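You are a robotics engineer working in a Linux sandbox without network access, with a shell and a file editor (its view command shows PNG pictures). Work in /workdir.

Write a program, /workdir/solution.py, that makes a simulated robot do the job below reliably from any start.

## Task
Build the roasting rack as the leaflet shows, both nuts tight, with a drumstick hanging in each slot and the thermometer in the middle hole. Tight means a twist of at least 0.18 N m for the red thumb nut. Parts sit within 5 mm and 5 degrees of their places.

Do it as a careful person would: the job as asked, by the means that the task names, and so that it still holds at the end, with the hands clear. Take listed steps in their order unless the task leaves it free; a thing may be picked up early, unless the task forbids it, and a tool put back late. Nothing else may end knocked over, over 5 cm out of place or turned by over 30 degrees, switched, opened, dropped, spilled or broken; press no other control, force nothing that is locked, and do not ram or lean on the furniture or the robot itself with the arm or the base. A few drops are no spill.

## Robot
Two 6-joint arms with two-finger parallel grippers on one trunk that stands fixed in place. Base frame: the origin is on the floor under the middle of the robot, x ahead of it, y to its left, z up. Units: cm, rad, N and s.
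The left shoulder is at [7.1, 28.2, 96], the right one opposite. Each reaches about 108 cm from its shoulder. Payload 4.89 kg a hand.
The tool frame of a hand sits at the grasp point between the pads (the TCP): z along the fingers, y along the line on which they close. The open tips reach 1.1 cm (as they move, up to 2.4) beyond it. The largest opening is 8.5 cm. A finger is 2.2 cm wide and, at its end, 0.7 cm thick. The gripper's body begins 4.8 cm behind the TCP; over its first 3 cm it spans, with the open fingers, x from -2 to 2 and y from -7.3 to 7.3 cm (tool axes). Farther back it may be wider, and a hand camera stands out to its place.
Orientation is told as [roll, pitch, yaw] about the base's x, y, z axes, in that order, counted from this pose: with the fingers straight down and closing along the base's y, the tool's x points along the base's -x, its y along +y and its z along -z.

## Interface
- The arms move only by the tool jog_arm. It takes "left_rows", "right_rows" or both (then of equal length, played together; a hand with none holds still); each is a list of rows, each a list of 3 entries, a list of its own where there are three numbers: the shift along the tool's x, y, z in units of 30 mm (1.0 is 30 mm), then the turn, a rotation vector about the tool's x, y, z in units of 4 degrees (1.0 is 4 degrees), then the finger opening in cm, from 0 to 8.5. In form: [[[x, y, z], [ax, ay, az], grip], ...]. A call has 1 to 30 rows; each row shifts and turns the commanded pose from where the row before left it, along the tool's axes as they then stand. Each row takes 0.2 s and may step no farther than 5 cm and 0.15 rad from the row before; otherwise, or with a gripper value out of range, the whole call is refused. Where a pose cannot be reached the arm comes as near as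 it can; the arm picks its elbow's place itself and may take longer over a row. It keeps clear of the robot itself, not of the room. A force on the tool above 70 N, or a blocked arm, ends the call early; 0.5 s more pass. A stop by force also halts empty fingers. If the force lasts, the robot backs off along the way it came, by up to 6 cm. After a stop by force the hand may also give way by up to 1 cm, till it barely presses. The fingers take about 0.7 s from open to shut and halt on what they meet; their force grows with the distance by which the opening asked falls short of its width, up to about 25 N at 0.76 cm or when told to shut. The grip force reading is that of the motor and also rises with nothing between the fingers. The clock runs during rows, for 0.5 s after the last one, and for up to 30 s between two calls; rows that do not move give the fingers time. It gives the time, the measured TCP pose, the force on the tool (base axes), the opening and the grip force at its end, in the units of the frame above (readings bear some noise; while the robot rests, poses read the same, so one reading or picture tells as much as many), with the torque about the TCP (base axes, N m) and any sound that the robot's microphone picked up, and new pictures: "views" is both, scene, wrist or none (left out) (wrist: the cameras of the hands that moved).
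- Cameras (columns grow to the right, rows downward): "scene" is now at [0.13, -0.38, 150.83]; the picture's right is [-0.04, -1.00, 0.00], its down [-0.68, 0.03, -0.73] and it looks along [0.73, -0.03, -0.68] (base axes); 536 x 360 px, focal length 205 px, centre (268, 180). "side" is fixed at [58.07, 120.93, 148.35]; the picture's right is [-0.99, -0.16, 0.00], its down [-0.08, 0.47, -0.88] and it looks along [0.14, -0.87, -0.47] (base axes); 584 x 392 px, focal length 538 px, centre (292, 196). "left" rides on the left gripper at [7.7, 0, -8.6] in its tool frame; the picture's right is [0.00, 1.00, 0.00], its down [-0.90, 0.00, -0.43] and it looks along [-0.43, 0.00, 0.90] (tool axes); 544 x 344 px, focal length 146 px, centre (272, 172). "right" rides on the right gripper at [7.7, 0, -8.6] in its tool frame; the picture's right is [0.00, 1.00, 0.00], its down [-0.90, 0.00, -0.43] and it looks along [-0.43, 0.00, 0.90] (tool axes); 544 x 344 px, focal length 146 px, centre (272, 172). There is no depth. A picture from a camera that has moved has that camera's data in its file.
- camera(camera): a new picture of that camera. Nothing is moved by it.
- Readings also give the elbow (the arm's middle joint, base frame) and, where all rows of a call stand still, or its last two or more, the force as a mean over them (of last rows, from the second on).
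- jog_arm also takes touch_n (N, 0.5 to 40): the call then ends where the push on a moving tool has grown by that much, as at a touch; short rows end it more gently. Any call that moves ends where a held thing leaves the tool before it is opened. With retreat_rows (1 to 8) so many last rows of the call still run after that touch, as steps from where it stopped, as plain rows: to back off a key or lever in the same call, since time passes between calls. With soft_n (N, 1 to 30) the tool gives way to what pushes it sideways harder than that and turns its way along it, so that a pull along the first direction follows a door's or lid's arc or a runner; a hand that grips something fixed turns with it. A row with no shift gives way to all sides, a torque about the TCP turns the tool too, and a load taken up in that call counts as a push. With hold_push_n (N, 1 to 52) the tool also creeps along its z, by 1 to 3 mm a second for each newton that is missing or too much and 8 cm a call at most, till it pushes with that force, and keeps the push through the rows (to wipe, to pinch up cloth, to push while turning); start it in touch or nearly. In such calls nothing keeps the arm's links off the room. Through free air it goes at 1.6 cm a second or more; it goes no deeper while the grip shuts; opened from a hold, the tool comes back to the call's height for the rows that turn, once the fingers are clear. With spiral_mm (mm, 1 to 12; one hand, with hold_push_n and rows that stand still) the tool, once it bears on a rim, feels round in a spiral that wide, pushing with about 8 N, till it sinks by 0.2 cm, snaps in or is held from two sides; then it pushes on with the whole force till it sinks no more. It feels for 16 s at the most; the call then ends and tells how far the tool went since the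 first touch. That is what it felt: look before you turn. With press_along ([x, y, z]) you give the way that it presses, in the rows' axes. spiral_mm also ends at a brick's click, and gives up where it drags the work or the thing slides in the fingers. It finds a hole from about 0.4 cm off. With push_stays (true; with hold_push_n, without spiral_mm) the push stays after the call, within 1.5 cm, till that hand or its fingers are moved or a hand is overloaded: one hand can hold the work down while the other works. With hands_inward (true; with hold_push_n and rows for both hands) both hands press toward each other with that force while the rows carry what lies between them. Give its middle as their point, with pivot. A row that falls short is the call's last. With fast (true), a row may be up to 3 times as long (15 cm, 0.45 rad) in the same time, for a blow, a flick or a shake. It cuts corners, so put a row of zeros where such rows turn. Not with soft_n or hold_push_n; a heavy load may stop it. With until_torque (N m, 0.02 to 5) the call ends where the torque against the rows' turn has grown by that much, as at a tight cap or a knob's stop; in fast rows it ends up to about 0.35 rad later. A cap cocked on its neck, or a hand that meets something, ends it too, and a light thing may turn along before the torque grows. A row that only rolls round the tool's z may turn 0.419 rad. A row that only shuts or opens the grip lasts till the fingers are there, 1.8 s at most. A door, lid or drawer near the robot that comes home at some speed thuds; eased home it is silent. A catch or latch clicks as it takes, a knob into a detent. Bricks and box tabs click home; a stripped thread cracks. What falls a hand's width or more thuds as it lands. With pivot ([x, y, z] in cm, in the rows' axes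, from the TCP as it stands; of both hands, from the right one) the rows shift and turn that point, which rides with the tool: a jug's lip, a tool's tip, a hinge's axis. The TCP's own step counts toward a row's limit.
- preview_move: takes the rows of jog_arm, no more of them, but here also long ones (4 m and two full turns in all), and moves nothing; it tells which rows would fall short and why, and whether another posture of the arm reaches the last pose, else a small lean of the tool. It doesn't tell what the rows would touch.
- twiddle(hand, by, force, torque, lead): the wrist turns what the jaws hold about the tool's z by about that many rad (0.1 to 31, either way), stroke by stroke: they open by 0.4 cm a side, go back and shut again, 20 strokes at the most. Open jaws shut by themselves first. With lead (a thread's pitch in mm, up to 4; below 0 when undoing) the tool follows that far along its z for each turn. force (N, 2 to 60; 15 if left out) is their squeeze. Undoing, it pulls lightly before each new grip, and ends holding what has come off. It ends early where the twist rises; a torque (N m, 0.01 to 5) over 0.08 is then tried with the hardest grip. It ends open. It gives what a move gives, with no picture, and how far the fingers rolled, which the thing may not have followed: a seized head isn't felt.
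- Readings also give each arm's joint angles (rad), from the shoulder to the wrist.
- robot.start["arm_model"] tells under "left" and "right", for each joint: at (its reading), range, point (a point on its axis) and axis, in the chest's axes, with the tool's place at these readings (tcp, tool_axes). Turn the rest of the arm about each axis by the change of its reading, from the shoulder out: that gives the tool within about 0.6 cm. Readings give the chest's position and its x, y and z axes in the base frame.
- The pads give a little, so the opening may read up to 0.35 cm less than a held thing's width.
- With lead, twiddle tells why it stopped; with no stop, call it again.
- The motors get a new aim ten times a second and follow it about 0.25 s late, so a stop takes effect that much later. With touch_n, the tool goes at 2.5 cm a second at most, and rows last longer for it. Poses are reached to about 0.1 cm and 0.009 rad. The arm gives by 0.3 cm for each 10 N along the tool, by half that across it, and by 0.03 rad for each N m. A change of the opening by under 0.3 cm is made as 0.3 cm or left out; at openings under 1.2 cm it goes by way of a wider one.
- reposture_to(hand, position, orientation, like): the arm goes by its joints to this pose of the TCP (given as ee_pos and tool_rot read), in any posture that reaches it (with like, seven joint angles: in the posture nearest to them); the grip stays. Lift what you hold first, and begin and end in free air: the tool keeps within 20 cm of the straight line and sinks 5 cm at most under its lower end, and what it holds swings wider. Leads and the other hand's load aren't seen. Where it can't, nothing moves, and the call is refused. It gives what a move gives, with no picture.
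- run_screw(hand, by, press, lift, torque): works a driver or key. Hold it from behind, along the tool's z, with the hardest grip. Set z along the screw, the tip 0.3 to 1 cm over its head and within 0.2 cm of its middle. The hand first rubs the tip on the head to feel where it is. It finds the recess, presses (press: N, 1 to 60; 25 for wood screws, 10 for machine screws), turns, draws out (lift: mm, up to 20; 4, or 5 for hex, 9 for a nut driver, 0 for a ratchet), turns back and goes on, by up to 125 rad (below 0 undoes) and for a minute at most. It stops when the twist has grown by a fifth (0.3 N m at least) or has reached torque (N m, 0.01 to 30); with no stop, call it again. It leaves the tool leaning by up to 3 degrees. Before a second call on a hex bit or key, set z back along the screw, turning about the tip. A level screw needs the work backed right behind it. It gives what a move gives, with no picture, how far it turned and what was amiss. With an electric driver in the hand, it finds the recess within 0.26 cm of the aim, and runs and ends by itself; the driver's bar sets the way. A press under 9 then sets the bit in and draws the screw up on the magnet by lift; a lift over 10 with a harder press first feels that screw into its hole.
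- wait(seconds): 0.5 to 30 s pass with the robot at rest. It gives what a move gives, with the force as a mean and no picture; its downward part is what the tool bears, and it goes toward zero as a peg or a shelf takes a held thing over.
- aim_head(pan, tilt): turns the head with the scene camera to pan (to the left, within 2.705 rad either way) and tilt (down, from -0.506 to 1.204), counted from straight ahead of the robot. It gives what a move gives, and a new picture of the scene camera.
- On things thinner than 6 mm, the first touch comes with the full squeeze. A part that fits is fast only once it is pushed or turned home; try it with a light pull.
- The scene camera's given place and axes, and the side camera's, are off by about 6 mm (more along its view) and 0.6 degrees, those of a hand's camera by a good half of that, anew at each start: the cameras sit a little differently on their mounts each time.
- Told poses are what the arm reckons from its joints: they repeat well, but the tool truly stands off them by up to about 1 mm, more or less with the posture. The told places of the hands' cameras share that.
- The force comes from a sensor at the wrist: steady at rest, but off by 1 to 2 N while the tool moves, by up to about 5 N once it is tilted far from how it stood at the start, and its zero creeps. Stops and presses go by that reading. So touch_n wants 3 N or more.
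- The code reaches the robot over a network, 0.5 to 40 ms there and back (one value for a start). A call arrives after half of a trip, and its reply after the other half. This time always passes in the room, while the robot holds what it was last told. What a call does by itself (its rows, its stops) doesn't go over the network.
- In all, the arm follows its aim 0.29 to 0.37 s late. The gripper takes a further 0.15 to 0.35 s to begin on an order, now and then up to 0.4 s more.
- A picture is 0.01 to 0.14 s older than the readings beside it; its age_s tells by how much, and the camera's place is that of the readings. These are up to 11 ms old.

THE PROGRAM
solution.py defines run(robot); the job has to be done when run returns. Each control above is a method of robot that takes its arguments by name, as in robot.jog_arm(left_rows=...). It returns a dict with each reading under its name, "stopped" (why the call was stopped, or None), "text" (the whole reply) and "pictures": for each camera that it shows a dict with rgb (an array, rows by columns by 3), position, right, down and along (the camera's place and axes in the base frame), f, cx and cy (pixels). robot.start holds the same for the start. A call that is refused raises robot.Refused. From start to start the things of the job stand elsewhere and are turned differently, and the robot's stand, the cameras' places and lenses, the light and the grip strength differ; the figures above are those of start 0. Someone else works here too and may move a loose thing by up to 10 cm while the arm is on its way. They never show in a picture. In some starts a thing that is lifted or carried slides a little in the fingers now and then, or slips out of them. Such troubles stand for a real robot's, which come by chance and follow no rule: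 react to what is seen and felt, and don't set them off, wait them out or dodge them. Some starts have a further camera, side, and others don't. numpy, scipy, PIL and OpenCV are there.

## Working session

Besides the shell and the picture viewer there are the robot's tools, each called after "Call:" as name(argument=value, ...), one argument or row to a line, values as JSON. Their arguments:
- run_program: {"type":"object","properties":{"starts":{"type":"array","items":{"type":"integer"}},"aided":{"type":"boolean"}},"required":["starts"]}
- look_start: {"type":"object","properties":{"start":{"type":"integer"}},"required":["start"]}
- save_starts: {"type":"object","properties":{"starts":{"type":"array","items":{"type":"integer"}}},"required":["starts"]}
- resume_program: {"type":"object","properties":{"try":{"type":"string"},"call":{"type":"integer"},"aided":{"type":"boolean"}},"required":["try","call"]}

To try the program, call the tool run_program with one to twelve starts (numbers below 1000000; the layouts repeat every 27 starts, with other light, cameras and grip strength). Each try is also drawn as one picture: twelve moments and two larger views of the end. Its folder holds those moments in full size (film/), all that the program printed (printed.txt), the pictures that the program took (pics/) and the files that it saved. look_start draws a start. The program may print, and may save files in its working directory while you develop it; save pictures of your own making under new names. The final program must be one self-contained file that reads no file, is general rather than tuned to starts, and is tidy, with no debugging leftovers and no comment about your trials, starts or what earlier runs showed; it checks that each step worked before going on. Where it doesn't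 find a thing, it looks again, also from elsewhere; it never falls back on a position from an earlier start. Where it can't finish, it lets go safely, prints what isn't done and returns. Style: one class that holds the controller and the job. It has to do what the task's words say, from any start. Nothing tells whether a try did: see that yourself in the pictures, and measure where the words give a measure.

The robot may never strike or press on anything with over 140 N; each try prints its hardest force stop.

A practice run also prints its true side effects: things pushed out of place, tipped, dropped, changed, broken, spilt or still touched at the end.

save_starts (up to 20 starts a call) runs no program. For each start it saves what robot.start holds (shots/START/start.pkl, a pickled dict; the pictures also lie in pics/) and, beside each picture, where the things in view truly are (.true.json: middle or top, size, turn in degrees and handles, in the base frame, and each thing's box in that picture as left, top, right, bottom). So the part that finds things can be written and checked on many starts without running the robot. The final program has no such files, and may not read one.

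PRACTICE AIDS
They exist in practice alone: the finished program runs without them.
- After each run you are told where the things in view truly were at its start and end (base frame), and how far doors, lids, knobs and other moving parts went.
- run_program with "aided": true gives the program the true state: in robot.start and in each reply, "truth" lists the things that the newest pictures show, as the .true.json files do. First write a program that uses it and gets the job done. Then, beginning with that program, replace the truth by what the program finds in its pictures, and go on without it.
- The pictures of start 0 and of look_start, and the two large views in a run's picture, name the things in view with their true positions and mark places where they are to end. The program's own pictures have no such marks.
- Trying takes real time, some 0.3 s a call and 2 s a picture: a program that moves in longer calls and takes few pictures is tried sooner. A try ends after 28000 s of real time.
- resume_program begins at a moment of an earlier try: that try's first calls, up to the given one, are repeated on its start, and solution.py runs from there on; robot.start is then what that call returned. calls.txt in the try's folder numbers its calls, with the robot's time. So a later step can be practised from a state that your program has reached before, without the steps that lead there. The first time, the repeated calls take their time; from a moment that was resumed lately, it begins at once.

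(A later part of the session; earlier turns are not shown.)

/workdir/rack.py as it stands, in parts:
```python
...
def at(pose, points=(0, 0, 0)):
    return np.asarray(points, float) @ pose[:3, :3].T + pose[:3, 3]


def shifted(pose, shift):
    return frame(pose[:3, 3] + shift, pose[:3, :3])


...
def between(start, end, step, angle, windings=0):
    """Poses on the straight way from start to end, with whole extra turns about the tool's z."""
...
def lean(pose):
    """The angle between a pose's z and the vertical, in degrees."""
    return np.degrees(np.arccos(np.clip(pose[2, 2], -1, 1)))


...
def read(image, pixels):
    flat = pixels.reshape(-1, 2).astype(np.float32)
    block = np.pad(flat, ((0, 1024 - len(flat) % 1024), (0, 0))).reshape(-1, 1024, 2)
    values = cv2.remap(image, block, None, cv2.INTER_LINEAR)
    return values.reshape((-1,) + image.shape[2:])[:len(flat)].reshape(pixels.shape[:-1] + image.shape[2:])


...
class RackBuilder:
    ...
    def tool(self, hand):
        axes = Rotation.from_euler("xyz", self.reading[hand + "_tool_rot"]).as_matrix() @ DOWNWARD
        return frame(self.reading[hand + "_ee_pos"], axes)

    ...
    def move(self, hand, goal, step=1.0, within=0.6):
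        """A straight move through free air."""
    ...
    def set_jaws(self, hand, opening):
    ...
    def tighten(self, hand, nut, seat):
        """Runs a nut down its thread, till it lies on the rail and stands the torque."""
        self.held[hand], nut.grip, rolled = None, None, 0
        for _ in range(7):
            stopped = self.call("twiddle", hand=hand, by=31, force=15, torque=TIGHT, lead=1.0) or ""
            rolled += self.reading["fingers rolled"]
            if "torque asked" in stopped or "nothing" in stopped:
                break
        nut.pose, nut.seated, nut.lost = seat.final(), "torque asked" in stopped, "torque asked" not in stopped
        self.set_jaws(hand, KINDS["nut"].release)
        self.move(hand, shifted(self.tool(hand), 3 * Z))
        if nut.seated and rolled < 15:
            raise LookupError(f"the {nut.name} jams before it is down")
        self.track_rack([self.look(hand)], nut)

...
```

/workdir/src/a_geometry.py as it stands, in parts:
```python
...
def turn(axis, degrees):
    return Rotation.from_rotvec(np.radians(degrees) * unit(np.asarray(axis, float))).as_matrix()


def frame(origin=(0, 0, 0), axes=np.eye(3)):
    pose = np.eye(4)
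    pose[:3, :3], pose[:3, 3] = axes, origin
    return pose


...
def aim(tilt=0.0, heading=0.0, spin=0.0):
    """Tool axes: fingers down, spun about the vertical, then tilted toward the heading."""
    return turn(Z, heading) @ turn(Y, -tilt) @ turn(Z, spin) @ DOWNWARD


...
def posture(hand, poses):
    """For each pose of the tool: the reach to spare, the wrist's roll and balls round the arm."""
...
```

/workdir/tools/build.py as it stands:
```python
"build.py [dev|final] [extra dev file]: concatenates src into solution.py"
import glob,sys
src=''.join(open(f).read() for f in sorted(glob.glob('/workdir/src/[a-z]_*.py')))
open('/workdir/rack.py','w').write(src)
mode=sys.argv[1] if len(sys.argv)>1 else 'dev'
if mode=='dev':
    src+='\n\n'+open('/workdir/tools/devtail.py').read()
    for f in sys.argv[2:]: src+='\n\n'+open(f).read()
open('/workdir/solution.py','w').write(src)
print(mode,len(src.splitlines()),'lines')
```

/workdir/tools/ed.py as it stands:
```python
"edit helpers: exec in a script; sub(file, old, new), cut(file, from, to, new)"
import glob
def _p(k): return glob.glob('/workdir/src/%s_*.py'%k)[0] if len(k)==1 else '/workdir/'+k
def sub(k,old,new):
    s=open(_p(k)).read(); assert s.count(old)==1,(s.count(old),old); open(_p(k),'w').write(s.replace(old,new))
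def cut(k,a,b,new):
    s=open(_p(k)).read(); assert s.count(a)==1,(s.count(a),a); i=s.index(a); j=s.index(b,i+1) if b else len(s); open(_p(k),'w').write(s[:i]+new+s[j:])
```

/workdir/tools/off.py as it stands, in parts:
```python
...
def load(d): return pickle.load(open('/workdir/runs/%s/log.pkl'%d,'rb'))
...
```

Call:
run_program(
  starts=[224,225,226,227,228,229,230,231],
)

```text
start 224: the program ran to its end; ended at 1542 s after 712 calls; force stops 0; side effects: none; picture: runs/050_start224/film.png
truly, at the start (base frame, cm): rack post middle [75.5, 34.5, 84.6], turned -90.0 degrees; rack post middle [75.5, 27.5, 84.6], turned -90.0 degrees; slotted rail middle [102.0, -4.0, 77.0], turned -90.0 degrees; spiced drumstick middle [92.0, 36.0, 77.9], turned -90.0 degrees; spiced drumstick middle [92.0, 29.4, 77.9], turned -90.0 degrees; spiced drumstick middle [92.0, 22.8, 77.9], turned -90.0 degrees; spiced drumstick middle [92.0, -30.8, 77.9], turned -90.0 degrees; spiced drumstick middle [92.0, -37.4, 77.9], turned -90.0 degrees; spiced drumstick middle [92.0, -44.0, 77.9], turned -90.0 degrees; oven thermometer middle [75.5, -42.5, 80.1], turned -90.0 degrees; red thumb nut middle [77.4, -10.8, 76.2], turned -85.0 degrees; red thumb nut middle [72.8, -14.0, 76.2], turned -82.0 degrees; right grocery cupboard drawer middle [23.8, 78.7, 78.3], slid to 0.0 (shut 0.0, open 36.0)
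truly, at the end (base frame, cm): rack post middle [88.8, 14.7, 84.6], turned -90.0 degrees; rack post middle [89.1, -22.4, 84.6], turned -91.0 degrees; slotted rail middle [88.6, -3.8, 92.5], turned -89.0 degrees; spiced drumstick middle [87.7, -1.0, 87.8], turned -92.0 degrees; spiced drumstick middle [87.6, 4.7, 87.8], turned -70.0 degrees; spiced drumstick middle [87.5, 10.3, 87.8], turned -63.0 degrees; spiced drumstick middle [87.9, -18.0, 87.8], turned -86.0 degrees; spiced drumstick middle [87.8, -12.3, 87.8], turned -86.0 degrees; spiced drumstick middle [87.7, -6.6, 87.8], turned -66.0 degrees; oven thermometer middle [90.5, -3.8, 90.0], turned -90.0 degrees; red thumb nut middle [89.1, -22.4, 93.5], turned -121.0 degrees; red thumb nut middle [88.7, 14.6, 93.5], turned 170.0 degrees
truly, parts that move: right grocery cupboard drawer slides from 0 (shut) to 360 (open) mm: 0 at the start, 0 to 0 on the way, 0 at the end
Trouble with the right nut: the nut 1 slipped out of the fingers.
The rack is built.

start 225: the program ran to its end; ended at 1393 s after 649 calls; force stops 0; side effects: none; picture: runs/050_start225/film.png
truly, at the start (base frame, cm): rack post middle [70.5, 44.5, 84.6], turned -90.0 degrees; rack post middle [70.5, 37.5, 84.6], turned -90.0 degrees; slotted rail middle [97.0, 6.0, 77.0], turned -90.0 degrees; spiced drumstick middle [87.0, 46.0, 77.9], turned -90.0 degrees; spiced drumstick middle [87.0, 39.4, 77.9], turned -90.0 degrees; spiced drumstick middle [87.0, 32.8, 77.9], turned -90.0 degrees; spiced drumstick middle [87.0, -20.8, 77.9], turned -90.0 degrees; spiced drumstick middle [87.0, -27.4, 77.9], turned -90.0 degrees; spiced drumstick middle [87.0, -34.0, 77.9], turned -90.0 degrees; oven thermometer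 middle [70.5, -32.5, 80.1], turned -90.0 degrees; red thumb nut middle [69.0, -5.5, 76.2], turned -76.0 degrees; red thumb nut middle [100.6, -22.6, 76.2], turned 48.0 degrees; ribbed meat tray middle [87.0, 39.4, 76.3], turned -90.0 degrees; white prep board middle [83.0, 6.0, 78.4], turned -90.0 degrees; drip pan middle [84.5, 6.0, 77.2], turned -90.0 degrees
truly, at the end (base frame, cm): rack post middle [84.1, 24.8, 84.6], turned -91.0 degrees; rack post middle [84.0, -12.5, 84.6], turned -92.0 degrees; slotted rail middle [83.8, 6.1, 92.5], turned -90.0 degrees; spiced drumstick middle [82.9, 8.9, 87.8], turned -99.0 degrees; spiced drumstick middle [82.9, 14.6, 87.8], turned -77.0 degrees; spiced drumstick middle [82.9, 20.3, 87.8], turned -70.0 degrees; spiced drumstick middle [82.9, -8.1, 87.8], turned -79.0 degrees; spiced drumstick middle [82.9, -2.4, 87.8], turned -81.0 degrees; spiced drumstick middle [82.9, 3.2, 87.8], turned -63.0 degrees; oven thermometer middle [85.5, 6.1, 90.0], turned -89.0 degrees; red thumb nut middle [84.0, -12.5, 93.5], turned -93.0 degrees; red thumb nut middle [84.1, 24.8, 93.5], turned 38.0 degrees
The rack is built.

start 226: the program ran to its end; ended at 1327 s after 636 calls; force stops 0; side effects: none; picture: runs/050_start226/film.png
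truly, at the start (base frame, cm): rack post middle [70.5, 34.5, 84.6], turned -90.0 degrees; rack post middle [70.5, 27.5, 84.6], turned -90.0 degrees; slotted rail middle [97.0, -4.0, 77.0], turned -90.0 degrees; spiced drumstick middle [87.0, 36.0, 77.9], turned -90.0 degrees; spiced drumstick middle [87.0, 29.4, 77.9], turned -90.0 degrees; spiced drumstick middle [87.0, 22.8, 77.9], turned -90.0 degrees; spiced drumstick middle [87.0, -30.8, 77.9], turned -90.0 degrees; spiced drumstick middle [87.0, -37.4, 77.9], turned -90.0 degrees; spiced drumstick middle [87.0, -44.0, 77.9], turned -90.0 degrees; oven thermometer middle [70.5, -42.5, 80.1], turned -90.0 degrees; red thumb nut middle [71.6, -17.9, 76.2], turned 178.0 degrees; red thumb nut middle [72.7, -47.3, 76.2], turned 89.0 degrees; ribbed meat tray middle [87.0, 29.4, 76.3], turned -90.0 degrees
truly, at the end (base frame, cm): rack post middle [84.3, 14.7, 84.6], turned -92.0 degrees; rack post middle [84.1, -22.5, 84.6], turned -91.0 degrees; slotted rail middle [84.1, -4.0, 92.5], turned -90.0 degrees; spiced drumstick middle [83.2, 4.6, 87.8], turned -94.0 degrees; spiced drumstick middle [83.2, -1.1, 87.8], turned -75.0 degrees; spiced drumstick middle [83.2, 10.3, 87.8], turned -70.0 degrees; spiced drumstick middle [83.2, -18.1, 87.8], turned -80.0 degrees; spiced drumstick middle [83.2, -12.4, 87.8], turned -80.0 degrees; spiced drumstick middle [83.2, -6.7, 87.8], turned -64.0 degrees; oven thermometer middle [86.0, -4.0, 89.9], turned -89.0 degrees; red thumb nut middle [84.3, 14.7, 93.5], turned 152.0 degrees; red thumb nut middle [84.1, -22.5, 93.5], turned 62.0 degrees
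The rack is built.

start 227: the program ran to its end; ended at 1339 s after 626 calls; force stops 0; side effects: none; picture: runs/050_start227/film.png
truly, at the start (base frame, cm): rack post middle [70.5, 34.5, 84.6], turned -90.0 degrees; rack post middle [70.5, 27.5, 84.6], turned -90.0 degrees; slotted rail middle [97.0, -4.0, 77.0], turned -90.0 degrees; spiced drumstick middle [87.0, 36.0, 77.9], turned -90.0 degrees; spiced drumstick middle [87.0, 29.4, 77.9], turned -90.0 degrees; spiced drumstick middle [87.0, 22.8, 77.9], turned -90.0 degrees; spiced drumstick middle [87.0, -30.8, 77.9], turned -90.0 degrees; spiced drumstick middle [87.0, -37.4, 77.9], turned -90.0 degrees; spiced drumstick middle [87.0, -44.0, 77.9], turned -90.0 degrees; oven thermometer middle [70.5, -42.5, 80.1], turned -90.0 degrees; red thumb nut middle [69.3, -1.2, 76.2], turned 55.0 degrees; red thumb nut middle [71.8, -16.1, 76.2], turned 15.0 degrees; right grocery cupboard drawer middle [18.8, 78.7, 78.3], slid to 0.0 (shut 0.0, open 36.0); ribbed meat tray middle [87.0, -37.4, 76.3], turned -90.0 degrees; white prep board middle [83.0, -4.0, 78.4], turned -90.0 degrees; drip pan middle [84.5, -4.0, 77.2], turned -90.0 degrees
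truly, at the end (base frame, cm): rack post middle [84.1, 14.6, 84.6], turned -91.0 degrees; rack post middle [84.2, -22.5, 84.6], turned -91.0 degrees; slotted rail middle [83.9, -4.0, 92.5], turned -89.0 degrees; spiced drumstick middle [82.8, 4.4, 87.8], turned -99.0 degrees; spiced drumstick middle [83.0, -1.1, 87.8], turned -75.0 degrees; spiced drumstick middle [82.7, 10.2, 87.8], turned -68.0 degrees; spiced drumstick middle [83.2, -18.1, 87.8], turned -79.0 degrees; spiced drumstick middle [83.1, -12.5, 87.8], turned -74.0 degrees; spiced drumstick middle [83.0, -6.7, 87.8], turned -64.0 degrees; oven thermometer middle [85.6, -4.0, 90.0], turned -90.0 degrees; red thumb nut middle [84.1, 14.6, 93.5], turned 36.0 degrees; red thumb nut middle [84.2, -22.5, 93.5], turned -3.0 degrees
truly, parts that move: right grocery cupboard drawer slides from 0 (shut) to 360 (open) mm: 0 at the start, 0 to 0 on the way, 0 at the end
The rack is built.

start 228: the program ran to its end; ended at 1429 s after 671 calls; force stops 0; side effects: none; picture: runs/050_start228/film.png
truly, at the start (base frame, cm): rack post middle [70.5, 44.5, 84.6], turned -90.0 degrees; rack post middle [70.5, 37.5, 84.6], turned -90.0 degrees; slotted rail middle [97.0, 6.0, 77.0], turned -90.0 degrees; spiced drumstick middle [87.0, 46.0, 77.9], turned -90.0 degrees; spiced drumstick middle [87.0, 39.4, 77.9], turned -90.0 degrees; spiced drumstick middle [87.0, 32.8, 77.9], turned -90.0 degrees; spiced drumstick middle [87.0, -20.8, 77.9], turned -90.0 degrees; spiced drumstick middle [87.0, -27.4, 77.9], turned -90.0 degrees; spiced drumstick middle [87.0, -34.0, 77.9], turned -90.0 degrees; oven thermometer middle [70.5, -32.5, 80.1], turned -90.0 degrees; red thumb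 nut middle [68.5, 10.8, 76.2], turned -9.0 degrees; red thumb nut middle [65.4, -33.1, 76.2], turned 104.0 degrees; ribbed meat tray middle [87.0, -27.4, 76.3], turned -90.0 degrees
truly, at the end (base frame, cm): rack post middle [84.2, 24.6, 84.6], turned -91.0 degrees; rack post middle [84.1, -12.6, 84.6], turned -91.0 degrees; slotted rail middle [83.9, 5.9, 92.5], turned -90.0 degrees; spiced drumstick middle [83.0, 14.4, 87.8], turned -100.0 degrees; spiced drumstick middle [82.9, 8.7, 87.8], turned -76.0 degrees; spiced drumstick middle [83.0, 20.3, 87.8], turned -70.0 degrees; spiced drumstick middle [82.9, -8.2, 87.8], turned -81.0 degrees; spiced drumstick middle [82.9, -2.5, 87.8], turned -79.0 degrees; spiced drumstick middle [83.0, 3.2, 87.8], turned -64.0 degrees; oven thermometer middle [85.7, 5.9, 90.0], turned -90.0 degrees; red thumb nut middle [84.2, 24.6, 93.5], turned -18.0 degrees; red thumb nut middle [84.1, -12.5, 93.5], turned 88.0 degrees
Trouble with the rail: the rail slipped out of the fingers.
The rack is built.

start 229: the program ran to its end; ended at 1400 s after 656 calls; force stops 0; side effects: none; picture: runs/050_start229/film.png
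truly, at the start (base frame, cm): rack post middle [70.5, 39.5, 84.6], turned -90.0 degrees; rack post middle [70.5, 32.5, 84.6], turned -90.0 degrees; slotted rail middle [97.0, 1.0, 77.0], turned -90.0 degrees; spiced drumstick middle [87.0, 41.0, 77.9], turned -90.0 degrees; spiced drumstick middle [87.0, 34.4, 77.9], turned -90.0 degrees; spiced drumstick middle [87.0, 27.8, 77.9], turned -90.0 degrees; spiced drumstick middle [87.0, -25.8, 77.9], turned -90.0 degrees; spiced drumstick middle [87.0, -32.4, 77.9], turned -90.0 degrees; spiced drumstick middle [87.0, -39.0, 77.9], turned -90.0 degrees; oven thermometer middle [70.5, -37.5, 80.1], turned -90.0 degrees; red thumb nut middle [68.1, -3.4, 76.2], turned 159.0 degrees; red thumb nut middle [73.2, -16.7, 76.2], turned 161.0 degrees; ribbed meat tray middle [87.0, -32.4, 76.3], turned -90.0 degrees; ribbed meat tray middle [87.0, 34.4, 76.3], turned -90.0 degrees; white prep board middle [83.0, 1.0, 78.4], turned -90.0 degrees; drip pan middle [84.5, 1.0, 77.2], turned -90.0 degrees
truly, at the end (base frame, cm): rack post middle [84.1, 19.7, 84.6], turned -89.0 degrees; rack post middle [84.5, -17.5, 84.6], turned -91.0 degrees; slotted rail middle [84.2, 1.0, 92.5], turned -89.0 degrees; spiced drumstick middle [83.2, 9.5, 87.8], turned -98.0 degrees; spiced drumstick middle [83.3, 3.8, 87.8], turned -75.0 degrees; spiced drumstick middle [83.1, 15.2, 87.8], turned -69.0 degrees; spiced drumstick middle [83.5, -13.3, 87.8], turned -80.0 degrees; spiced drumstick middle [83.4, -7.5, 87.8], turned -75.0 degrees; spiced drumstick middle [83.3, -1.8, 87.8], turned -62.0 degrees; oven thermometer middle [85.9, 1.0, 89.9], turned -88.0 degrees; red thumb nut middle [84.1, 19.7, 93.5], turned 125.0 degrees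; red thumb nut middle [84.5, -17.5, 93.5], turned 142.0 degrees
The rack is built.

start 230: the program ran to its end; ended at 1380 s after 664 calls; force stops 0; side effects: none; picture: runs/050_start230/film.png
truly, at the start (base frame, cm): rack post middle [75.5, 44.5, 84.6], turned -90.0 degrees; rack post middle [75.5, 37.5, 84.6], turned -90.0 degrees; slotted rail middle [102.0, 6.0, 77.0], turned -90.0 degrees; spiced drumstick middle [92.0, 46.0, 77.9], turned -90.0 degrees; spiced drumstick middle [92.0, 39.4, 77.9], turned -90.0 degrees; spiced drumstick middle [92.0, 32.8, 77.9], turned -90.0 degrees; spiced drumstick middle [92.0, -20.8, 77.9], turned -90.0 degrees; spiced drumstick middle [92.0, -27.4, 77.9], turned -90.0 degrees; spiced drumstick middle [92.0, -34.0, 77.9], turned -90.0 degrees; oven thermometer middle [75.5, -32.5, 80.1], turned -90.0 degrees; red thumb nut middle [71.0, -25.5, 76.2], turned -29.0 degrees; red thumb nut middle [70.4, 7.6, 76.2], turned -149.0 degrees; right grocery cupboard drawer middle [23.8, 88.7, 78.3], slid to 0.0 (shut 0.0, open 36.0); ribbed meat tray middle [92.0, -27.4, 76.3], turned -90.0 degrees
truly, at the end (base frame, cm): rack post middle [89.0, 24.5, 84.6], turned -91.0 degrees; rack post middle [88.8, -12.6, 84.6], turned -90.0 degrees; slotted rail middle [88.6, 5.9, 92.5], turned -90.0 degrees; spiced drumstick middle [87.6, 8.7, 87.8], turned -88.0 degrees; spiced drumstick middle [87.8, 14.4, 87.8], turned -70.0 degrees; spiced drumstick middle [87.7, 20.0, 87.8], turned -64.0 degrees; spiced drumstick middle [87.6, -8.3, 87.8], turned -87.0 degrees; spiced drumstick middle [87.7, -2.6, 87.8], turned -81.0 degrees; spiced drumstick middle [87.7, 3.1, 87.8], turned -67.0 degrees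; oven thermometer middle [90.2, 5.8, 90.0], turned -91.0 degrees; red thumb nut middle [88.7, -12.6, 93.5], turned -44.0 degrees; red thumb nut middle [88.9, 24.4, 93.5], turned 176.0 degrees
truly, parts that move: right grocery cupboard drawer slides from 0 (shut) to 360 (open) mm: 0 at the start, 0 to 0 on the way, 0 at the end
The rack is built.

start 231: the program ran to its end; ended at 1371 s after 632 calls; force stops 0; side effects: none; picture: runs/050_start231/film.png
truly, at the start (base frame, cm): rack post middle [70.5, 44.5, 84.6], turned -90.0 degrees; rack post middle [70.5, 37.5, 84.6], turned -90.0 degrees; slotted rail middle [97.0, 6.0, 77.0], turned -90.0 degrees; spiced drumstick middle [87.0, 46.0, 77.9], turned -90.0 degrees; spiced drumstick middle [87.0, 39.4, 77.9], turned -90.0 degrees; spiced drumstick middle [87.0, 32.8, 77.9], turned -90.0 degrees; spiced drumstick middle [87.0, -20.8, 77.9], turned -90.0 degrees; spiced drumstick middle [87.0, -27.4, 77.9], turned -90.0 degrees; spiced drumstick middle [87.0, -34.0, 77.9], turned -90.0 degrees; oven thermometer middle [70.5, -32.5, 80.1], turned -90.0 degrees; red thumb nut middle [70.3, -2.2, 76.2], turned 144.0 degrees; red thumb nut middle [70.5, -9.1, 76.2], turned 31.0 degrees; ribbed meat tray middle [87.0, 39.4, 76.3], turned -90.0 degrees; white prep board middle [83.0, 6.0, 78.4], turned -90.0 degrees
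truly, at the end (base frame, cm): rack post middle [84.2, 24.6, 84.6], turned -92.0 degrees; rack post middle [84.4, -12.6, 84.6], turned -91.0 degrees; slotted rail middle [84.0, 5.9, 92.5], turned -90.0 degrees; spiced drumstick middle [83.0, 8.8, 87.8], turned -100.0 degrees; spiced drumstick middle [83.0, 14.3, 87.8], turned -78.0 degrees; spiced drumstick middle [83.0, 20.1, 87.8], turned -70.0 degrees; spiced drumstick middle [83.1, -8.2, 87.8], turned -81.0 degrees; spiced drumstick middle [83.0, 3.1, 87.8], turned -86.0 degrees; spiced drumstick middle [83.1, -2.5, 87.8], turned -58.0 degrees; oven thermometer middle [85.6, 5.9, 89.9], turned -90.0 degrees; red thumb nut middle [84.1, 24.6, 93.5], turned 118.0 degrees; red thumb nut middle [84.4, -12.6, 93.5], turned 11.0 degrees
The rack is built.
```

```bash
cd /workdir; cat tools/drift.py; echo ----; cat tools/shift.py; echo ----; cat tools/ends.py
```

```text
import re,sys,glob,numpy as np
for f in sorted(sum([glob.glob(f'runs/{r}_*/dev.txt') for r in sys.argv[1:]],[])):
    L=open(f).read().split('\n'); touch=None; tw=[]; ln=None
    for i,l in enumerate(L):
        m=re.search(r'M\d+ nut \d sup .* lean ([\d.]+)/',l)
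        if m: ln=float(m[1])
        if 'start_thread' in l:
            for k in L[i:i+6]:
                m=re.search(r'short .* p \[([^\]]*)\]',k)
                if m: touch=np.array(eval(m[1])); break
            tw=[]
        m=re.search(r'twiddle \[([^\]]*)\]',l)
        if m: tw.append(np.array(eval(m[1]))-touch)
        m=re.search(r'-> p \[([^\]]*)\]',l)
        if m and tw:
            tw.append(np.array(eval(m[1]))-touch)
            print(f[5:17],'lean',ln,touch[:2],' '.join(str(np.round(t[:2],2)) for t in tw)); tw=[]
----
import pickle,sys,numpy as np
for run in sys.argv[1:]:
    L=pickle.load(open(f'runs/{run}/log.pkl','rb'))
    print(run, {k:v['call'] for k,v in L['snaps'].items()})
    last=None
    for v in L['views']:
        for u in v['truth'] or []:
            if 'pan' in u['name']:
                c=(tuple(np.round(u['centre'],1)),u.get('turn'))
                if c!=last: print('  ',v['call'],round(v['time']),c); last=c
----
"ends.py runs..: end offsets of drumsticks from the rail (x), and of the rail from the pan"
import pickle,glob,sys,numpy as np
np.set_printoptions(precision=2,suppress=True,linewidth=170)
for f in sorted(sum([glob.glob('/workdir/runs/%s_*/log.pkl'%r) for r in sys.argv[1:]],[])):
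    L=pickle.load(open(f,'rb')); seen=[u for v in L['views'] for u in v['truth'] or []]
    last=lambda k,t:([np.array(u['centre']) for u in seen if k in u['name'] and t(u['centre'])] or [np.full(3,np.nan)])[-1]
    rail=last('rail',lambda c:1); pan=last('pan',lambda c:1)
    nl,nr=(last('nut',lambda c:c[2]>93 and c[2]<93.7 and s*(c[1]-rail[1])>0) for s in (1,-1)); k=(nl[0]-nr[0])/37.2
    d=np.array([last('drum',lambda c:87.5<c[2]<88 and abs(c[1]-rail[1]-y)<1)[0]-rail[0]-k*y for y in (-14.17,-8.5,-2.83,2.83,8.5,14.17)])
    print(f.split('/')[3],d,'rail-pan %.2f'%(rail[0]-pan[0]+.39),'worst from pan %.2f'%(d.min()+1.05+rail[0]-pan[0]+.39))
```

```bash
cd /workdir; python tools/drift.py 046 047 042; cat > tools/drag.py <<'E'
"drag.py runs..: true pan centre after each step"
import pickle,glob,sys,numpy as np
np.set_printoptions(precision=1,suppress=True,linewidth=200)
for f in sorted(sum([glob.glob('/workdir/runs/%s_*/log.pkl'%r) for r in sys.argv[1:]],[])):
    L=pickle.load(open(f,'rb')); S=[(v['call'],np.array(u['centre'][:2]),u.get('turn')) for v in L['views'] for u in v['truth'] or [] if 'pan' in u['name']]
    if not S: continue
    calls=[v['call'] for v in L['snaps'].values()]; out=[]
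    for c in calls[2:6]+[10**6]:
        nxt=[s for s in S if s[0]>=c] or S[-1:]; out.append('%s'%(nxt[0][1]-S[0][1]))
    print(f.split('/')[3],S[0][1],'posts,rail,nutR,nutL,end',*out)
E
python tools/drag.py 046 047 042
```

```text
042_start181 lean 5.3 [ 88.93 -12.61] [-0.7  -0.16] [-1.14 -0.11] [-1.2  -0.11] [-1.21 -0.13]
042_start181 lean 0.4 [89.65 24.54] [-0.21  0.05] [0.09 0.22] [0.04 0.19] [0.06 0.18]
042_start188 lean 4.3 [88.98 -7.77] [-0.16  0.15] [-0.56  0.13] [-0.64  0.09] [-0.65  0.08]
042_start188 lean 0.3 [89.1  29.41] [-0.07 -0.03] [0.01 0.04] [0.08 0.06] [0.04 0.05]
042_start190 lean 0.9 [ 89.17 -17.68] [0.13 0.1 ] [0.18 0.1 ] [0.05 0.17] [0.04 0.16]
042_start190 lean 0.3 [88.99 19.75] [-0.09 -0.07] [-0.05  0.06] [-0.04 -0.1 ] [-0.04 -0.1 ]
042_start191 lean 0.5 [ 84.19 -17.49] [0.25 0.19] [0.23 0.23] [0.1  0.03] [0.09 0.03]
042_start191 lean 0.5 [83.89 19.64] [ 0.17 -0.03] [ 0.04 -0.01] [0.1  0.03] [0.12 0.04]
042_start194 lean 0.3 [ 88.89 -22.67] [0.38 0.02] [0.28 0.03] [0.4  0.04] [0.36 0.07]
042_start194 lean 1.2 [89.05 14.64] [0.04 0.24] [-0.02  0.34] [0.   0.09] [-0.1  0.1]
042_start202 lean 0.2 [ 84.66 -17.79] [-0.22 -0.26] [-0.21 -0.24]
042_start203 lean 3.0 [ 89.16 -12.8 ] [-0.53  0.11] [-0.81  0.24] [-0.87  0.14] [-0.87  0.13]
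042_start203 lean 0.4 [88.95 24.48] [0.09 0.05] [0.06 0.01] [ 0.14 -0.01] [0.1 0. ]
042_start206 lean 0.6 [ 84.32 -12.66] [-0.08  0.07] [-0.1  0.1] [-0.13  0.05] [-0.16  0.05]
042_start206 lean 0.3 [84.3  24.56] [-0.05  0.05] [-0.01 -0.13] [0.01 0.02] [-0.01  0.04]
046_start305 lean 0.4 [ 89.17 -22.64] [0.25 0.  ] [ 0.22 -0.05] [ 0.22 -0.07] [ 0.19 -0.08]
046_start305 lean 1.0 [88.85 14.71] [0.   0.07] [0.   0.13] [-0.03  0.  ] [-0.03  0.  ]
046_start306 lean 0.4 [ 83.9  -12.45] [0.05 0.09] [0.09 0.16] [-0.02  0.08] [-0.05  0.08]
046_start306 lean 0.4 [83.88 24.79] [0.24 0.1 ] [ 0.04 -0.12] [ 0.03 -0.04] [0.03 0.  ]
046_start307 lean 1.1 [ 84.09 -22.45] [0.06 0.08] [0.03 0.11] [-0.26  0.04] [-0.29  0.  ]
046_start307 lean 0.5 [84.36 14.52] [-0.07  0.23] [-0.06  0.34] [0.02 0.35] [0.04 0.37]
046_start308 lean 0.3 [ 84.19 -22.56] [-0.22  0.14] [-0.11  0.09] [-0.05 -0.05] [-0.05 -0.04]
046_start308 lean 0.1 [83.93 14.58] [0.3  0.07] [0.33 0.04] [ 0.3  -0.01] [ 0.28 -0.01]
046_start309 lean 0.2 [ 84.11 -12.62] [-0.02 -0.04] [-0.04  0.11] [0.05 0.14] [0.02 0.14]
046_start309 lean 0.7 [84.07 24.62] [-0.12  0.  ] [-0.32  0.07] [-0.21  0.02] [-0.24  0.02]
046_start310 lean 0.1 [ 84.31 -17.65] [0.19 0.15] [0.07 0.  ] [0.05 0.12] [0.07 0.09]
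046_start310 lean 0.1 [83.97 19.82] [ 0.   -0.04] [-0.05  0.  ] [-0.09  0.03] [-0.09  0.03]
046_start311 lean 2.8 [ 89.1  -12.52] [-0.41 -0.05] [-0.7   0.07] [-0.87 -0.12] [-0.9  -0.09]
046_start311 lean 0.2 [89.23 24.55] [-0.05  0.01] [ 0.09 -0.16] [0.02 0.07] [0.04 0.07]
046_start312 lean 0.6 [ 84.41 -12.5 ] [-0.15  0.05] [-0.05  0.21] [-0.23  0.01] [-0.24  0.  ]
046_start312 lean 0.6 [84.09 24.75] [0.16 0.11] [0.13 0.06] [0.04 0.01] [0.05 0.01]
047_start306 lean 0.5 [ 84.2  -12.68] [-0.07  0.04] [-0.1   0.02] [0.07 0.12] [0.04 0.13]
047_start306 lean 0.5 [83.99 24.75] [-0.11 -0.09] [-0.13  0.16] [-0.11  0.06] [-0.12  0.05]
047_start309 lean 0.3 [ 84.29 -12.71] [-0.08 -0.01] [-0.01 -0.02] [0.12 0.19] [0.13 0.22]
047_start309 lean 0.7 [84.07 24.81] [-0.13 -0.1 ] [-0.22 -0.02] [-0.22 -0.05] [-0.22 -0.04]
047_start310 lean 0.6 [ 83.57 -17.7 ] [0.4  0.33] [0.4  0.23] [0.29 0.23] [0.28 0.22]
047_start310 lean 0.4 [84.02 19.7 ] [0.08 0.06] [ 0.   -0.01] [ 0.04 -0.07] [ 0.05 -0.05]
047_start311 lean 2.5 [ 89.   -12.49] [-0.48 -0.09] [-0.74 -0.1 ] [-0.77 -0.1 ] [-0.76 -0.1 ]
047_start311 lean 0.6 [89.11 24.46] [-0.23 -0.1 ] [-0.18  0.03] [-0.11 -0.06] [-0.16 -0.05]
047_start315 lean 0.7 [ 84.16 -17.61] [0.15 0.1 ] [0.26 0.  ] [0.02 0.06] [0.   0.05]
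047_start315 lean 0.4 [83.89 19.73] [ 0.15 -0.06] [ 0.26 -0.05] [ 0.21 -0.05] [ 0.18 -0.05]
047_start317 lean 0.5 [ 84.11 -22.69] [-0.14 -0.04] [-0.02 -0.01] [0.05 0.08] [0.08 0.06]
047_start317 lean 0.4 [84.06 14.37] [-0.01  0.35] [0.1  0.38] [0.15 0.34] [0.12 0.37]
047_start319 lean 0.1 [84.45 -7.71] [-0.28  0.07] [-0.32 -0.08] [-0.18  0.12] [-0.2   0.15]
047_start319 lean 0.5 [84.02 29.49] [0.27 0.05] [0.31 0.11] [0.27 0.1 ] [0.25 0.09]
047_start323 lean 4.2 [88.85 -7.67] [-0.51  0.15] [-0.81  0.02] [-0.75 -0.03] [-0.79 -0.01]
047_start323 lean 0.2 [88.99 29.51] [ 0.   -0.11] [-0.06 -0.16] [-0.09 -0.11] [-0.09 -0.11]
042_start181 [89.5  6. ] posts,rail,nutR,nutL,end [0. 0.] [0. 0.] [-0.7 -0.1] [-0.4  0.2] [-0.4  0.2]
042_start188 [89.5 11. ] posts,rail,nutR,nutL,end [0.1 0. ] [0.1 0. ] [-0.2 -0.1] [-0.2 -0.1] [-0.2 -0.1]
042_start190 [89.5  1. ] posts,rail,nutR,nutL,end [0. 0.] [0. 0.] [-0.1  0. ] [-0.1  0. ] [-0.1  0. ]
042_start191 [84.5  1. ] posts,rail,nutR,nutL,end [-0.1  0. ] [-0.1  0. ] [-0.1  0. ] [-0.1  0. ] [-0.1  0.1]
042_start194 [89.5 -4. ] posts,rail,nutR,nutL,end [0. 0.] [0. 0.] [0. 0.] [0.  0.1] [0.  0.1]
042_start202 [84.5  1. ] posts,rail,nutR,nutL,end [0.1 0. ] [0.1 0. ] [0.1 0. ]
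042_start203 [89.5  6. ] posts,rail,nutR,nutL,end [0. 0.] [0. 0.] [-0.3 -0.1] [-0.3 -0.1] [-0.3 -0.1]
042_start206 [84.5  6. ] posts,rail,nutR,nutL,end [0. 0.] [0. 0.] [0. 0.] [0. 0.] [0. 0.]
046_start305 [89.5 -4. ] posts,rail,nutR,nutL,end [0. 0.] [0. 0.] [0. 0.] [-0.1  0.2] [-0.1  0.2]
046_start306 [84.5  6. ] posts,rail,nutR,nutL,end [-0.2  0. ] [-0.2  0. ] [-0.2  0.2] [-0.3  0.3] [-0.3  0.3]
046_start307 [84.5 -4. ] posts,rail,nutR,nutL,end [0. 0.] [0. 0.] [0. 0.] [0.  0.2] [0.  0.2]
046_start308 [84.5 -4. ] posts,rail,nutR,nutL,end [0. 0.] [0. 0.] [0. 0.] [0.  0.1] [0.  0.1]
046_start309 [84.5  6. ] posts,rail,nutR,nutL,end [-0.1  0. ] [-0.1  0. ] [-0.1  0. ] [-0.1  0.1] [-0.1  0.1]
046_start310 [84.5  1. ] posts,rail,nutR,nutL,end [0. 0.] [0. 0.] [0. 0.] [-0.1  0.2] [-0.1  0.2]
046_start311 [89.5  6. ] posts,rail,nutR,nutL,end [0. 0.] [0. 0.] [-0.3  0. ] [-0.3  0.1] [-0.3  0.1]
046_start312 [84.5  6. ] posts,rail,nutR,nutL,end [0. 0.] [0. 0.] [0.  0.1] [0.  0.1] [0.  0.1]
047_start306 [84.5  6. ] posts,rail,nutR,nutL,end [-0.1  0. ] [-0.1  0. ] [-0.1  0. ] [-0.2  0.1] [-0.2  0.1]
047_start309 [84.5  6. ] posts,rail,nutR,nutL,end [0. 0.] [0. 0.] [0. 0.] [0.  0.1] [0.  0.1]
047_start310 [84.5  1. ] posts,rail,nutR,nutL,end [-0.1  0. ] [-0.1  0. ] [-0.1  0. ] [-0.2  0.1] [-0.2  0.1]
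047_start311 [89.5  6. ] posts,rail,nutR,nutL,end [0. 0.] [0. 0.] [-0.4  0. ] [-0.4  0. ] [-0.4  0. ]
047_start315 [84.5  1. ] posts,rail,nutR,nutL,end [0. 0.] [0. 0.] [0. 0.] [0.  0.1] [0.  0.1]
047_start317 [84.5 -4. ] posts,rail,nutR,nutL,end [0. 0.] [0. 0.] [0. 0.] [0.  0.3] [0.  0.3]
047_start319 [84.5 11. ] posts,rail,nutR,nutL,end [0.1 0. ] [0.1 0. ] [0.1 0. ] [0.1 0. ] [0.1 0. ]
047_start323 [89.5 11. ] posts,rail,nutR,nutL,end [0. 0.] [0. 0.] [-0.5  0. ] [-0.5 -0.1] [-0.5 -0.1]
```

```bash
cd /workdir; grep -n "def posture" -B14 -A42 src/a_geometry.py src/b_shapes.py | cut -d- -f3- | cut -c1-130; cat > /tmp/sp.py <<'E'
exec(open('/workdir/tools/off.py').read())
for h,x,y in (('right',89.2,-7.6),('right',89.2,-12.6),('right',89.2,-17.6),('right',89.2,-22.6),('left',89.2,14.6),('left',89.2,19.6)):
    print(h,x,y,[[round(float(posture(h,frame((x,y,z),turn(Y,a)@aim())[None])[0][0]),1) for z in (95.3,96,97.6,98.4)] for a in (0,-1.5,-3,-4.5)])
E
python /tmp/sp.py
```

```text
def hand_balls(gap):
    inner, tip = gap / 2, finger_reach(gap)
    finger = [(x, inner + 0.35, tip - back, 0.36) for x in (-0.75, 0, 0.75) for back in (0.36, 1.1, 1.9, 2.7, 3.4)]
    finger += [(0, inner + 0.8, tip - back, 0.5) for back in (1.4, 2.3, 3.2)]
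    finger += [(0, inner + 2.5, tip - 5.0, 0.9), (0, 4.3 + 0.5 * inner, tip - 6.8, 0.9),
               (0, 5.4 + 0.2 * inner, -7.0, 1.0), (0, 4.0, -8.2, 1.3), (0, 1.5, -6.9, 2.0)]
    finger += [(x, y, z, 0.9) for x in (-1.05, 1.05)
               for y, z in ((inner + 0.9, tip - 4.4), (0.6 * inner + 1.1, tip - 6.2))]
    body = [(0, 0, -z, 4.3) for z in (12, 15, 18, 21, 24, 27)]
    body += [(-4.6, 0, -9.5, 2.3), (8.2, 0, -9.7, 2.1), (5.3, 0, -11.3, 1.2)]
    return np.vstack([finger, np.multiply(finger, (1, -1, 1, 1)), body])


src/a_geometry.py:161:def posture(hand, poses):
    """For each pose of the tool: the reach to spare, the wrist's roll and balls round the arm."""
    base = np.array([6.0, 42.0 * SIDE[hand], 96.0])
    along = poses[:, :3, 2]
    wrist = poses[:, :3, 3] - HAND_LENGTH * along - base
    bearing = np.arctan2(wrist[:, 1], wrist[:, 0]) + SIDE[hand] * np.arcsin(
        WRIST_OFFSET / np.maximum(norm(wrist[:, :2], axis=1), WRIST_OFFSET))
    ahead = np.stack([np.cos(bearing), np.sin(bearing), 0 * bearing], 1)
    left = np.cross(Z, ahead)
    link = unit(np.cross(along, left))
    hub = wrist - WRIST_LINK * link
    end = hub - left * np.sum(hub * left, 1, keepdims=True)
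    span = norm(end, axis=1)
    bend = np.arccos(np.clip((span ** 2 + UPPER_ARM ** 2 - FOREARM ** 2) / (2 * span * UPPER_ARM), -1, 1))
    rise = (np.arctan2(end[:, 2], np.sum(end * ahead, 1)) + bend)[:, None]
    elbow = UPPER_ARM * (np.cos(rise) * ahead + np.sin(rise) * Z)
    inward = -SIDE[hand] * left
    chain = [(wrist, 5.0), ((wrist + hub) / 2, 5.0), (hub, 5.5), ((hub + end) / 2, 5.5), (end, 7.2),
             (end - 3 * inward, 5.5), (elbow, 7.0), (elbow + 13.8 * inward, 7.0)]
    chain += [(end + k * (elbow - end) / 6, 5.0) for k in range(1, 6)]
    balls = np.stack([np.column_stack([base + p, np.full(len(p), r)]) for p, r in chain], 1)
    spare = np.where(np.abs(np.sum(along * left, 1)) < 0.93, UPPER_ARM + FOREARM - span, -1)
    roll = np.arctan2(np.sum(link * poses[:, :3, 1], 1), -np.sum(link * poses[:, :3, 0], 1))
    return spare, roll, balls


def carried(balls, poses):
    middles = balls[:, :3] @ poses[:, :3, :3].transpose(0, 2, 1) + poses[:, None, :3, 3]
    return np.concatenate([middles, np.broadcast_to(balls[:, 3:], middles.shape[:2] + (1,))], -1)


def sighting(target, axes, distance, right=0.0, up=8.0):
    """The pose of the tool whose camera sees the target from this far, so many degrees off centre."""
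    seen = unit(np.array([np.tan(np.radians(right)), -np.tan(np.radians(up)), 1]))
    return frame(target - axes @ at(CAMERA, distance * seen), axes)
right 89.2 -7.6 [[-0.7, -1.0, -1.4, -1.7], [-0.1, -0.3, -0.8, -1.0], [0.5, 0.3, -0.2, -0.4], [1.2, 1.0, 0.5, 0.2]]
right 89.2 -12.6 [[1.0, 0.8, 0.3, 0.0], [1.6, 1.4, 0.9, 0.7], [2.3, 2.1, 1.6, 1.3], [2.9, 2.7, 2.2, 2.0]]
right 89.2 -17.6 [[2.5, 2.3, 1.8, 1.5], [3.1, 2.9, 2.4, 2.2], [3.8, 3.6, 3.1, 2.8], [4.5, 4.2, 3.8, 3.5]]
right 89.2 -22.6 [[3.7, 3.5, 3.0, 2.7], [4.4, 4.2, 3.7, 3.4], [5.0, 4.8, 4.3, 4.1], [5.7, 5.5, 5.0, 4.7]]
left 89.2 14.6 [[1.6, 1.4, 0.9, 0.6], [2.3, 2.1, 1.6, 1.3], [2.9, 2.7, 2.2, 2.0], [3.6, 3.4, 2.9, 2.6]]
left 89.2 19.6 [[3.0, 2.8, 2.3, 2.0], [3.7, 3.5, 2.9, 2.7], [4.3, 4.1, 3.6, 3.4], [5.0, 4.8, 4.3, 4.0]]
```

```bash
cd /workdir; cat > /tmp/e3.py <<'E'
exec(open('/workdir/tools/ed.py').read())
sub('f','''        """Runs a nut down its thread, till it lies on the rail and stands the torque."""
        self.held[hand], nut.grip, rolled = None, None, 0
        for _ in range(7):
''','''        """Runs a nut down its thread, till it lies on the rail and stands the torque.

        A leaning hand walks the loose rack along as it turns, so it draws it back in between.
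        """
        start, leaning = at(self.tool(hand)), lean(nut.pose) > 2
        self.held[hand], nut.grip, rolled = None, None, 0
        for _ in range(7):
            drift = (at(self.tool(hand)) - start) * (1, 1, 0)
            if leaning and norm(drift) > 0.2:
                self.set_jaws(hand, 0)
                self.move(hand, shifted(self.tool(hand), -drift), 0.1)
''')
E
python /tmp/e3.py; cat tools/resume.py; python tools/resume.py 047_start323 'the right nut' 'the left nut'
```

```text
"resume.py RUN 'seat name' [last seat name]: builds a dev solution that goes on from that seat; prints the call number"
import pickle,sys,subprocess
S=pickle.load(open('/workdir/runs/%s/log.pkl'%sys.argv[1],'rb'))['snaps']; name=[k for k in S if sys.argv[2] in k][0]; s=S[name]
open('/tmp/res.py','w').write('''
def dev_main(job):
    s=%r
    job.mount={h:np.array(m) for h,m in s['mount'].items()}; job.opening=s['opening']
    for t in s['things']:
        x=thing(t['name'],t['kind'],np.array(t['pose'])); x.seated=t['seated']; job.things.append(x)
    job.pan,job.board=job.parts('pan')[0],job.parts('board')[0]
    seats=job.seats
    def rest():
        on=False
        for seat in seats():
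            on=on or seat.name==%r
            if on: yield seat
            if on and %r in seat.name: return
    job.seats=rest; job.take_stock=lambda:None; job.build()
'''%(s,name,(sys.argv[3:] or ['none'])[0]))
subprocess.run(['python','/workdir/tools/build.py','dev','/tmp/res.py']); print(name,'call',s['call'])
dev 1801 lines
the right nut call 185
```

Call:
resume_program(
  try="047_start323",
  call=185,
  aided=true,
)

```text
start 323: the program ran to its end; ended at 810 s after 109 calls; force stops 0; side effects: none; picture: runs/051_start323/film.png
truly, at the start (base frame, cm): rack post middle [75.5, 49.5, 84.6], turned -90.0 degrees; rack post middle [75.5, 42.5, 84.6], turned -90.0 degrees; slotted rail middle [102.0, 11.0, 77.0], turned -90.0 degrees; spiced drumstick middle [92.0, 51.0, 77.9], turned -90.0 degrees; spiced drumstick middle [92.0, 44.4, 77.9], turned -90.0 degrees; spiced drumstick middle [92.0, 37.8, 77.9], turned -90.0 degrees; spiced drumstick middle [92.0, -15.8, 77.9], turned -90.0 degrees; spiced drumstick middle [92.0, -22.4, 77.9], turned -90.0 degrees; spiced drumstick middle [92.0, -29.0, 77.9], turned -90.0 degrees; oven thermometer middle [75.5, -27.5, 80.1], turned -90.0 degrees; red thumb nut middle [77.5, 13.6, 76.2], turned -112.0 degrees; red thumb nut middle [72.1, 12.7, 76.2], turned 110.0 degrees; ribbed meat tray middle [92.0, -22.4, 76.3], turned -90.0 degrees
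truly, at the end (base frame, cm): rack post middle [89.1, 29.8, 84.6], turned -93.0 degrees; rack post middle [88.8, -7.4, 84.6], turned -91.0 degrees; slotted rail middle [88.8, 11.1, 92.5], turned -91.0 degrees; spiced drumstick middle [92.0, 51.0, 77.9], turned -90.0 degrees; spiced drumstick middle [92.0, 44.4, 77.9], turned -90.0 degrees; spiced drumstick middle [92.0, 37.8, 77.9], turned -90.0 degrees; spiced drumstick middle [92.0, -15.8, 77.9], turned -90.0 degrees; spiced drumstick middle [92.0, -22.4, 77.9], turned -90.0 degrees; spiced drumstick middle [92.0, -29.0, 77.9], turned -90.0 degrees; oven thermometer middle [75.5, -27.5, 80.1], turned -90.0 degrees; red thumb nut middle [89.1, 29.8, 93.5], turned -133.0 degrees; red thumb nut middle [88.8, -7.4, 93.5], turned 73.0 degrees
The rack is built.
real 1167 s, robot 810 s, views 14
```

```bash
cd /workdir; grep -A14 "start_thread" runs/051_start323/dev.txt | cut -c1-170 | head -60; python tools/shift.py 051_start323 047_start323 | head -20;  grep -A12 "start_thread" runs/047_start323/dev.txt | cut -c1-170 | head -14
```

```text
 362.8   #27 start_thread right
 362.8     #27 heft right
 372.7       -> -0.13333333333333333
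 372.7     #33 feel right
 376.6       -> True short [ 0.09 -0.12 -0.61] p [88.84, -7.63, 95.84] F [-0.2, 0.3, 0.7] T [0.07, 0.1, 0.0] gap 2.39/24.5
 381.4     #35 heft right
 392.3       -> 3.0
 396.2   #44 tighten right nut 1 the right nut
 396.2     twiddle [88.56, -7.63, 95.75] None
 464.2     twiddle [88.46, -7.57, 95.75] None
 531.6     twiddle [88.61, -7.66, 95.82] the twist at the wrist rose to the torque asked for
 571.5     S6 rail sup 0.41 at [88.88 10.81 92.56] lean 0.0/0 E[ 0.28 -0.09  0.06]
 571.5     -> p [88.51, -7.69, 98.77] F [0.2, 0.3, 0.7] T [-0.04, 0.04, -0.01] gap 3.65/0.0
 571.5 #58 install the left nut
 572.8   #59 take left nut 2
--
 608.0   #84 start_thread left
 608.0     #84 heft left
 617.6       -> 0.5
 617.6     #90 feel left
 621.5       -> True short [ 0.   -0.06 -0.77] p [89.05, 29.58, 95.9] F [0.7, -0.6, 1.6] T [0.09, 0.05, 0.01] gap 2.56/25.0
 626.4     #92 heft left
 637.4       -> 3.8000000000000003
 640.7   #100 tighten left nut 2 the left nut
 640.7     twiddle [89.06, 29.7, 95.56] None
 704.6     twiddle [89.16, 29.76, 95.26] None
 767.3     twiddle [89.12, 29.72, 95.24] the twist at the wrist rose to the torque asked for
 806.7     S13 rail sup 0.52 at [88.73 11.08 92.56] lean 0.0/0 E[-0.07 -0.02  0.06]
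 806.7     -> p [89.13, 29.73, 98.25] F [-0.2, -0.5, 0.2] T [0.06, -0.03, -0.01] gap 3.8/0.0
 806.7 #108 empty_hands
051_start323 {'the right nut': 1, 'the left nut': 59}
   5 333 ((np.float64(89.5), np.float64(11.0), np.float64(77.2)), None)
   58 572 ((np.float64(89.2), np.float64(11.0), np.float64(77.2)), None)
   108 807 ((np.float64(89.2), np.float64(11.2), np.float64(77.2)), None)
047_start323 {'the post in the right socket': 71, 'the post in the left socket': 113, 'the rail': 155, 'the right nut': 185, 'the left nut': 235, 'the drumstick in slot 3': 286, 'the drumstick in slot 2': 335, 'the drumstick in slot 1': 385, 'the drumstick in slot 4': 442, 'the drumstick in slot 5': 493, 'the drumstick in slot 6': 544, 'the thermometer': 595}
   17 19 ((np.float64(89.5), np.float64(11.0), np.float64(77.2)), None)
   234 559 ((np.float64(89.0), np.float64(11.0), np.float64(77.2)), None)
   285 793 ((np.float64(89.0), np.float64(10.9), np.float64(77.2)), None)
 362.6   #211 start_thread right
 362.6     #211 heft right
 372.4       -> -0.10000000000000002
 372.4     #217 feel right
 376.9       -> True short [ 0.04 -0.1  -0.63] p [88.85, -7.67, 95.86] F [-0.3, 0.2, 0.6] T [0.05, 0.02, 0.01] gap 2.43/24.6
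 381.7     #219 heft right
 392.2       -> 1.6000000000000003
 394.4   #226 tighten right nut 1 the right nut
 394.4     twiddle [88.34, -7.52, 95.69] None
 458.2     twiddle [88.04, -7.65, 95.74] None
 520.6     twiddle [88.1, -7.7, 95.79] the twist at the wrist rose to the torque asked for
 558.8     S31 rail sup 0.39 at [88.65 10.82 92.56] lean 0.0/0 E[ 0.25 -0.08  0.06]
 558.8     -> p [88.06, -7.68, 98.73] F [-0.3, 0.0, 0.3] T [-0.01, -0.03, 0.0] gap 3.72/0.0
--
```

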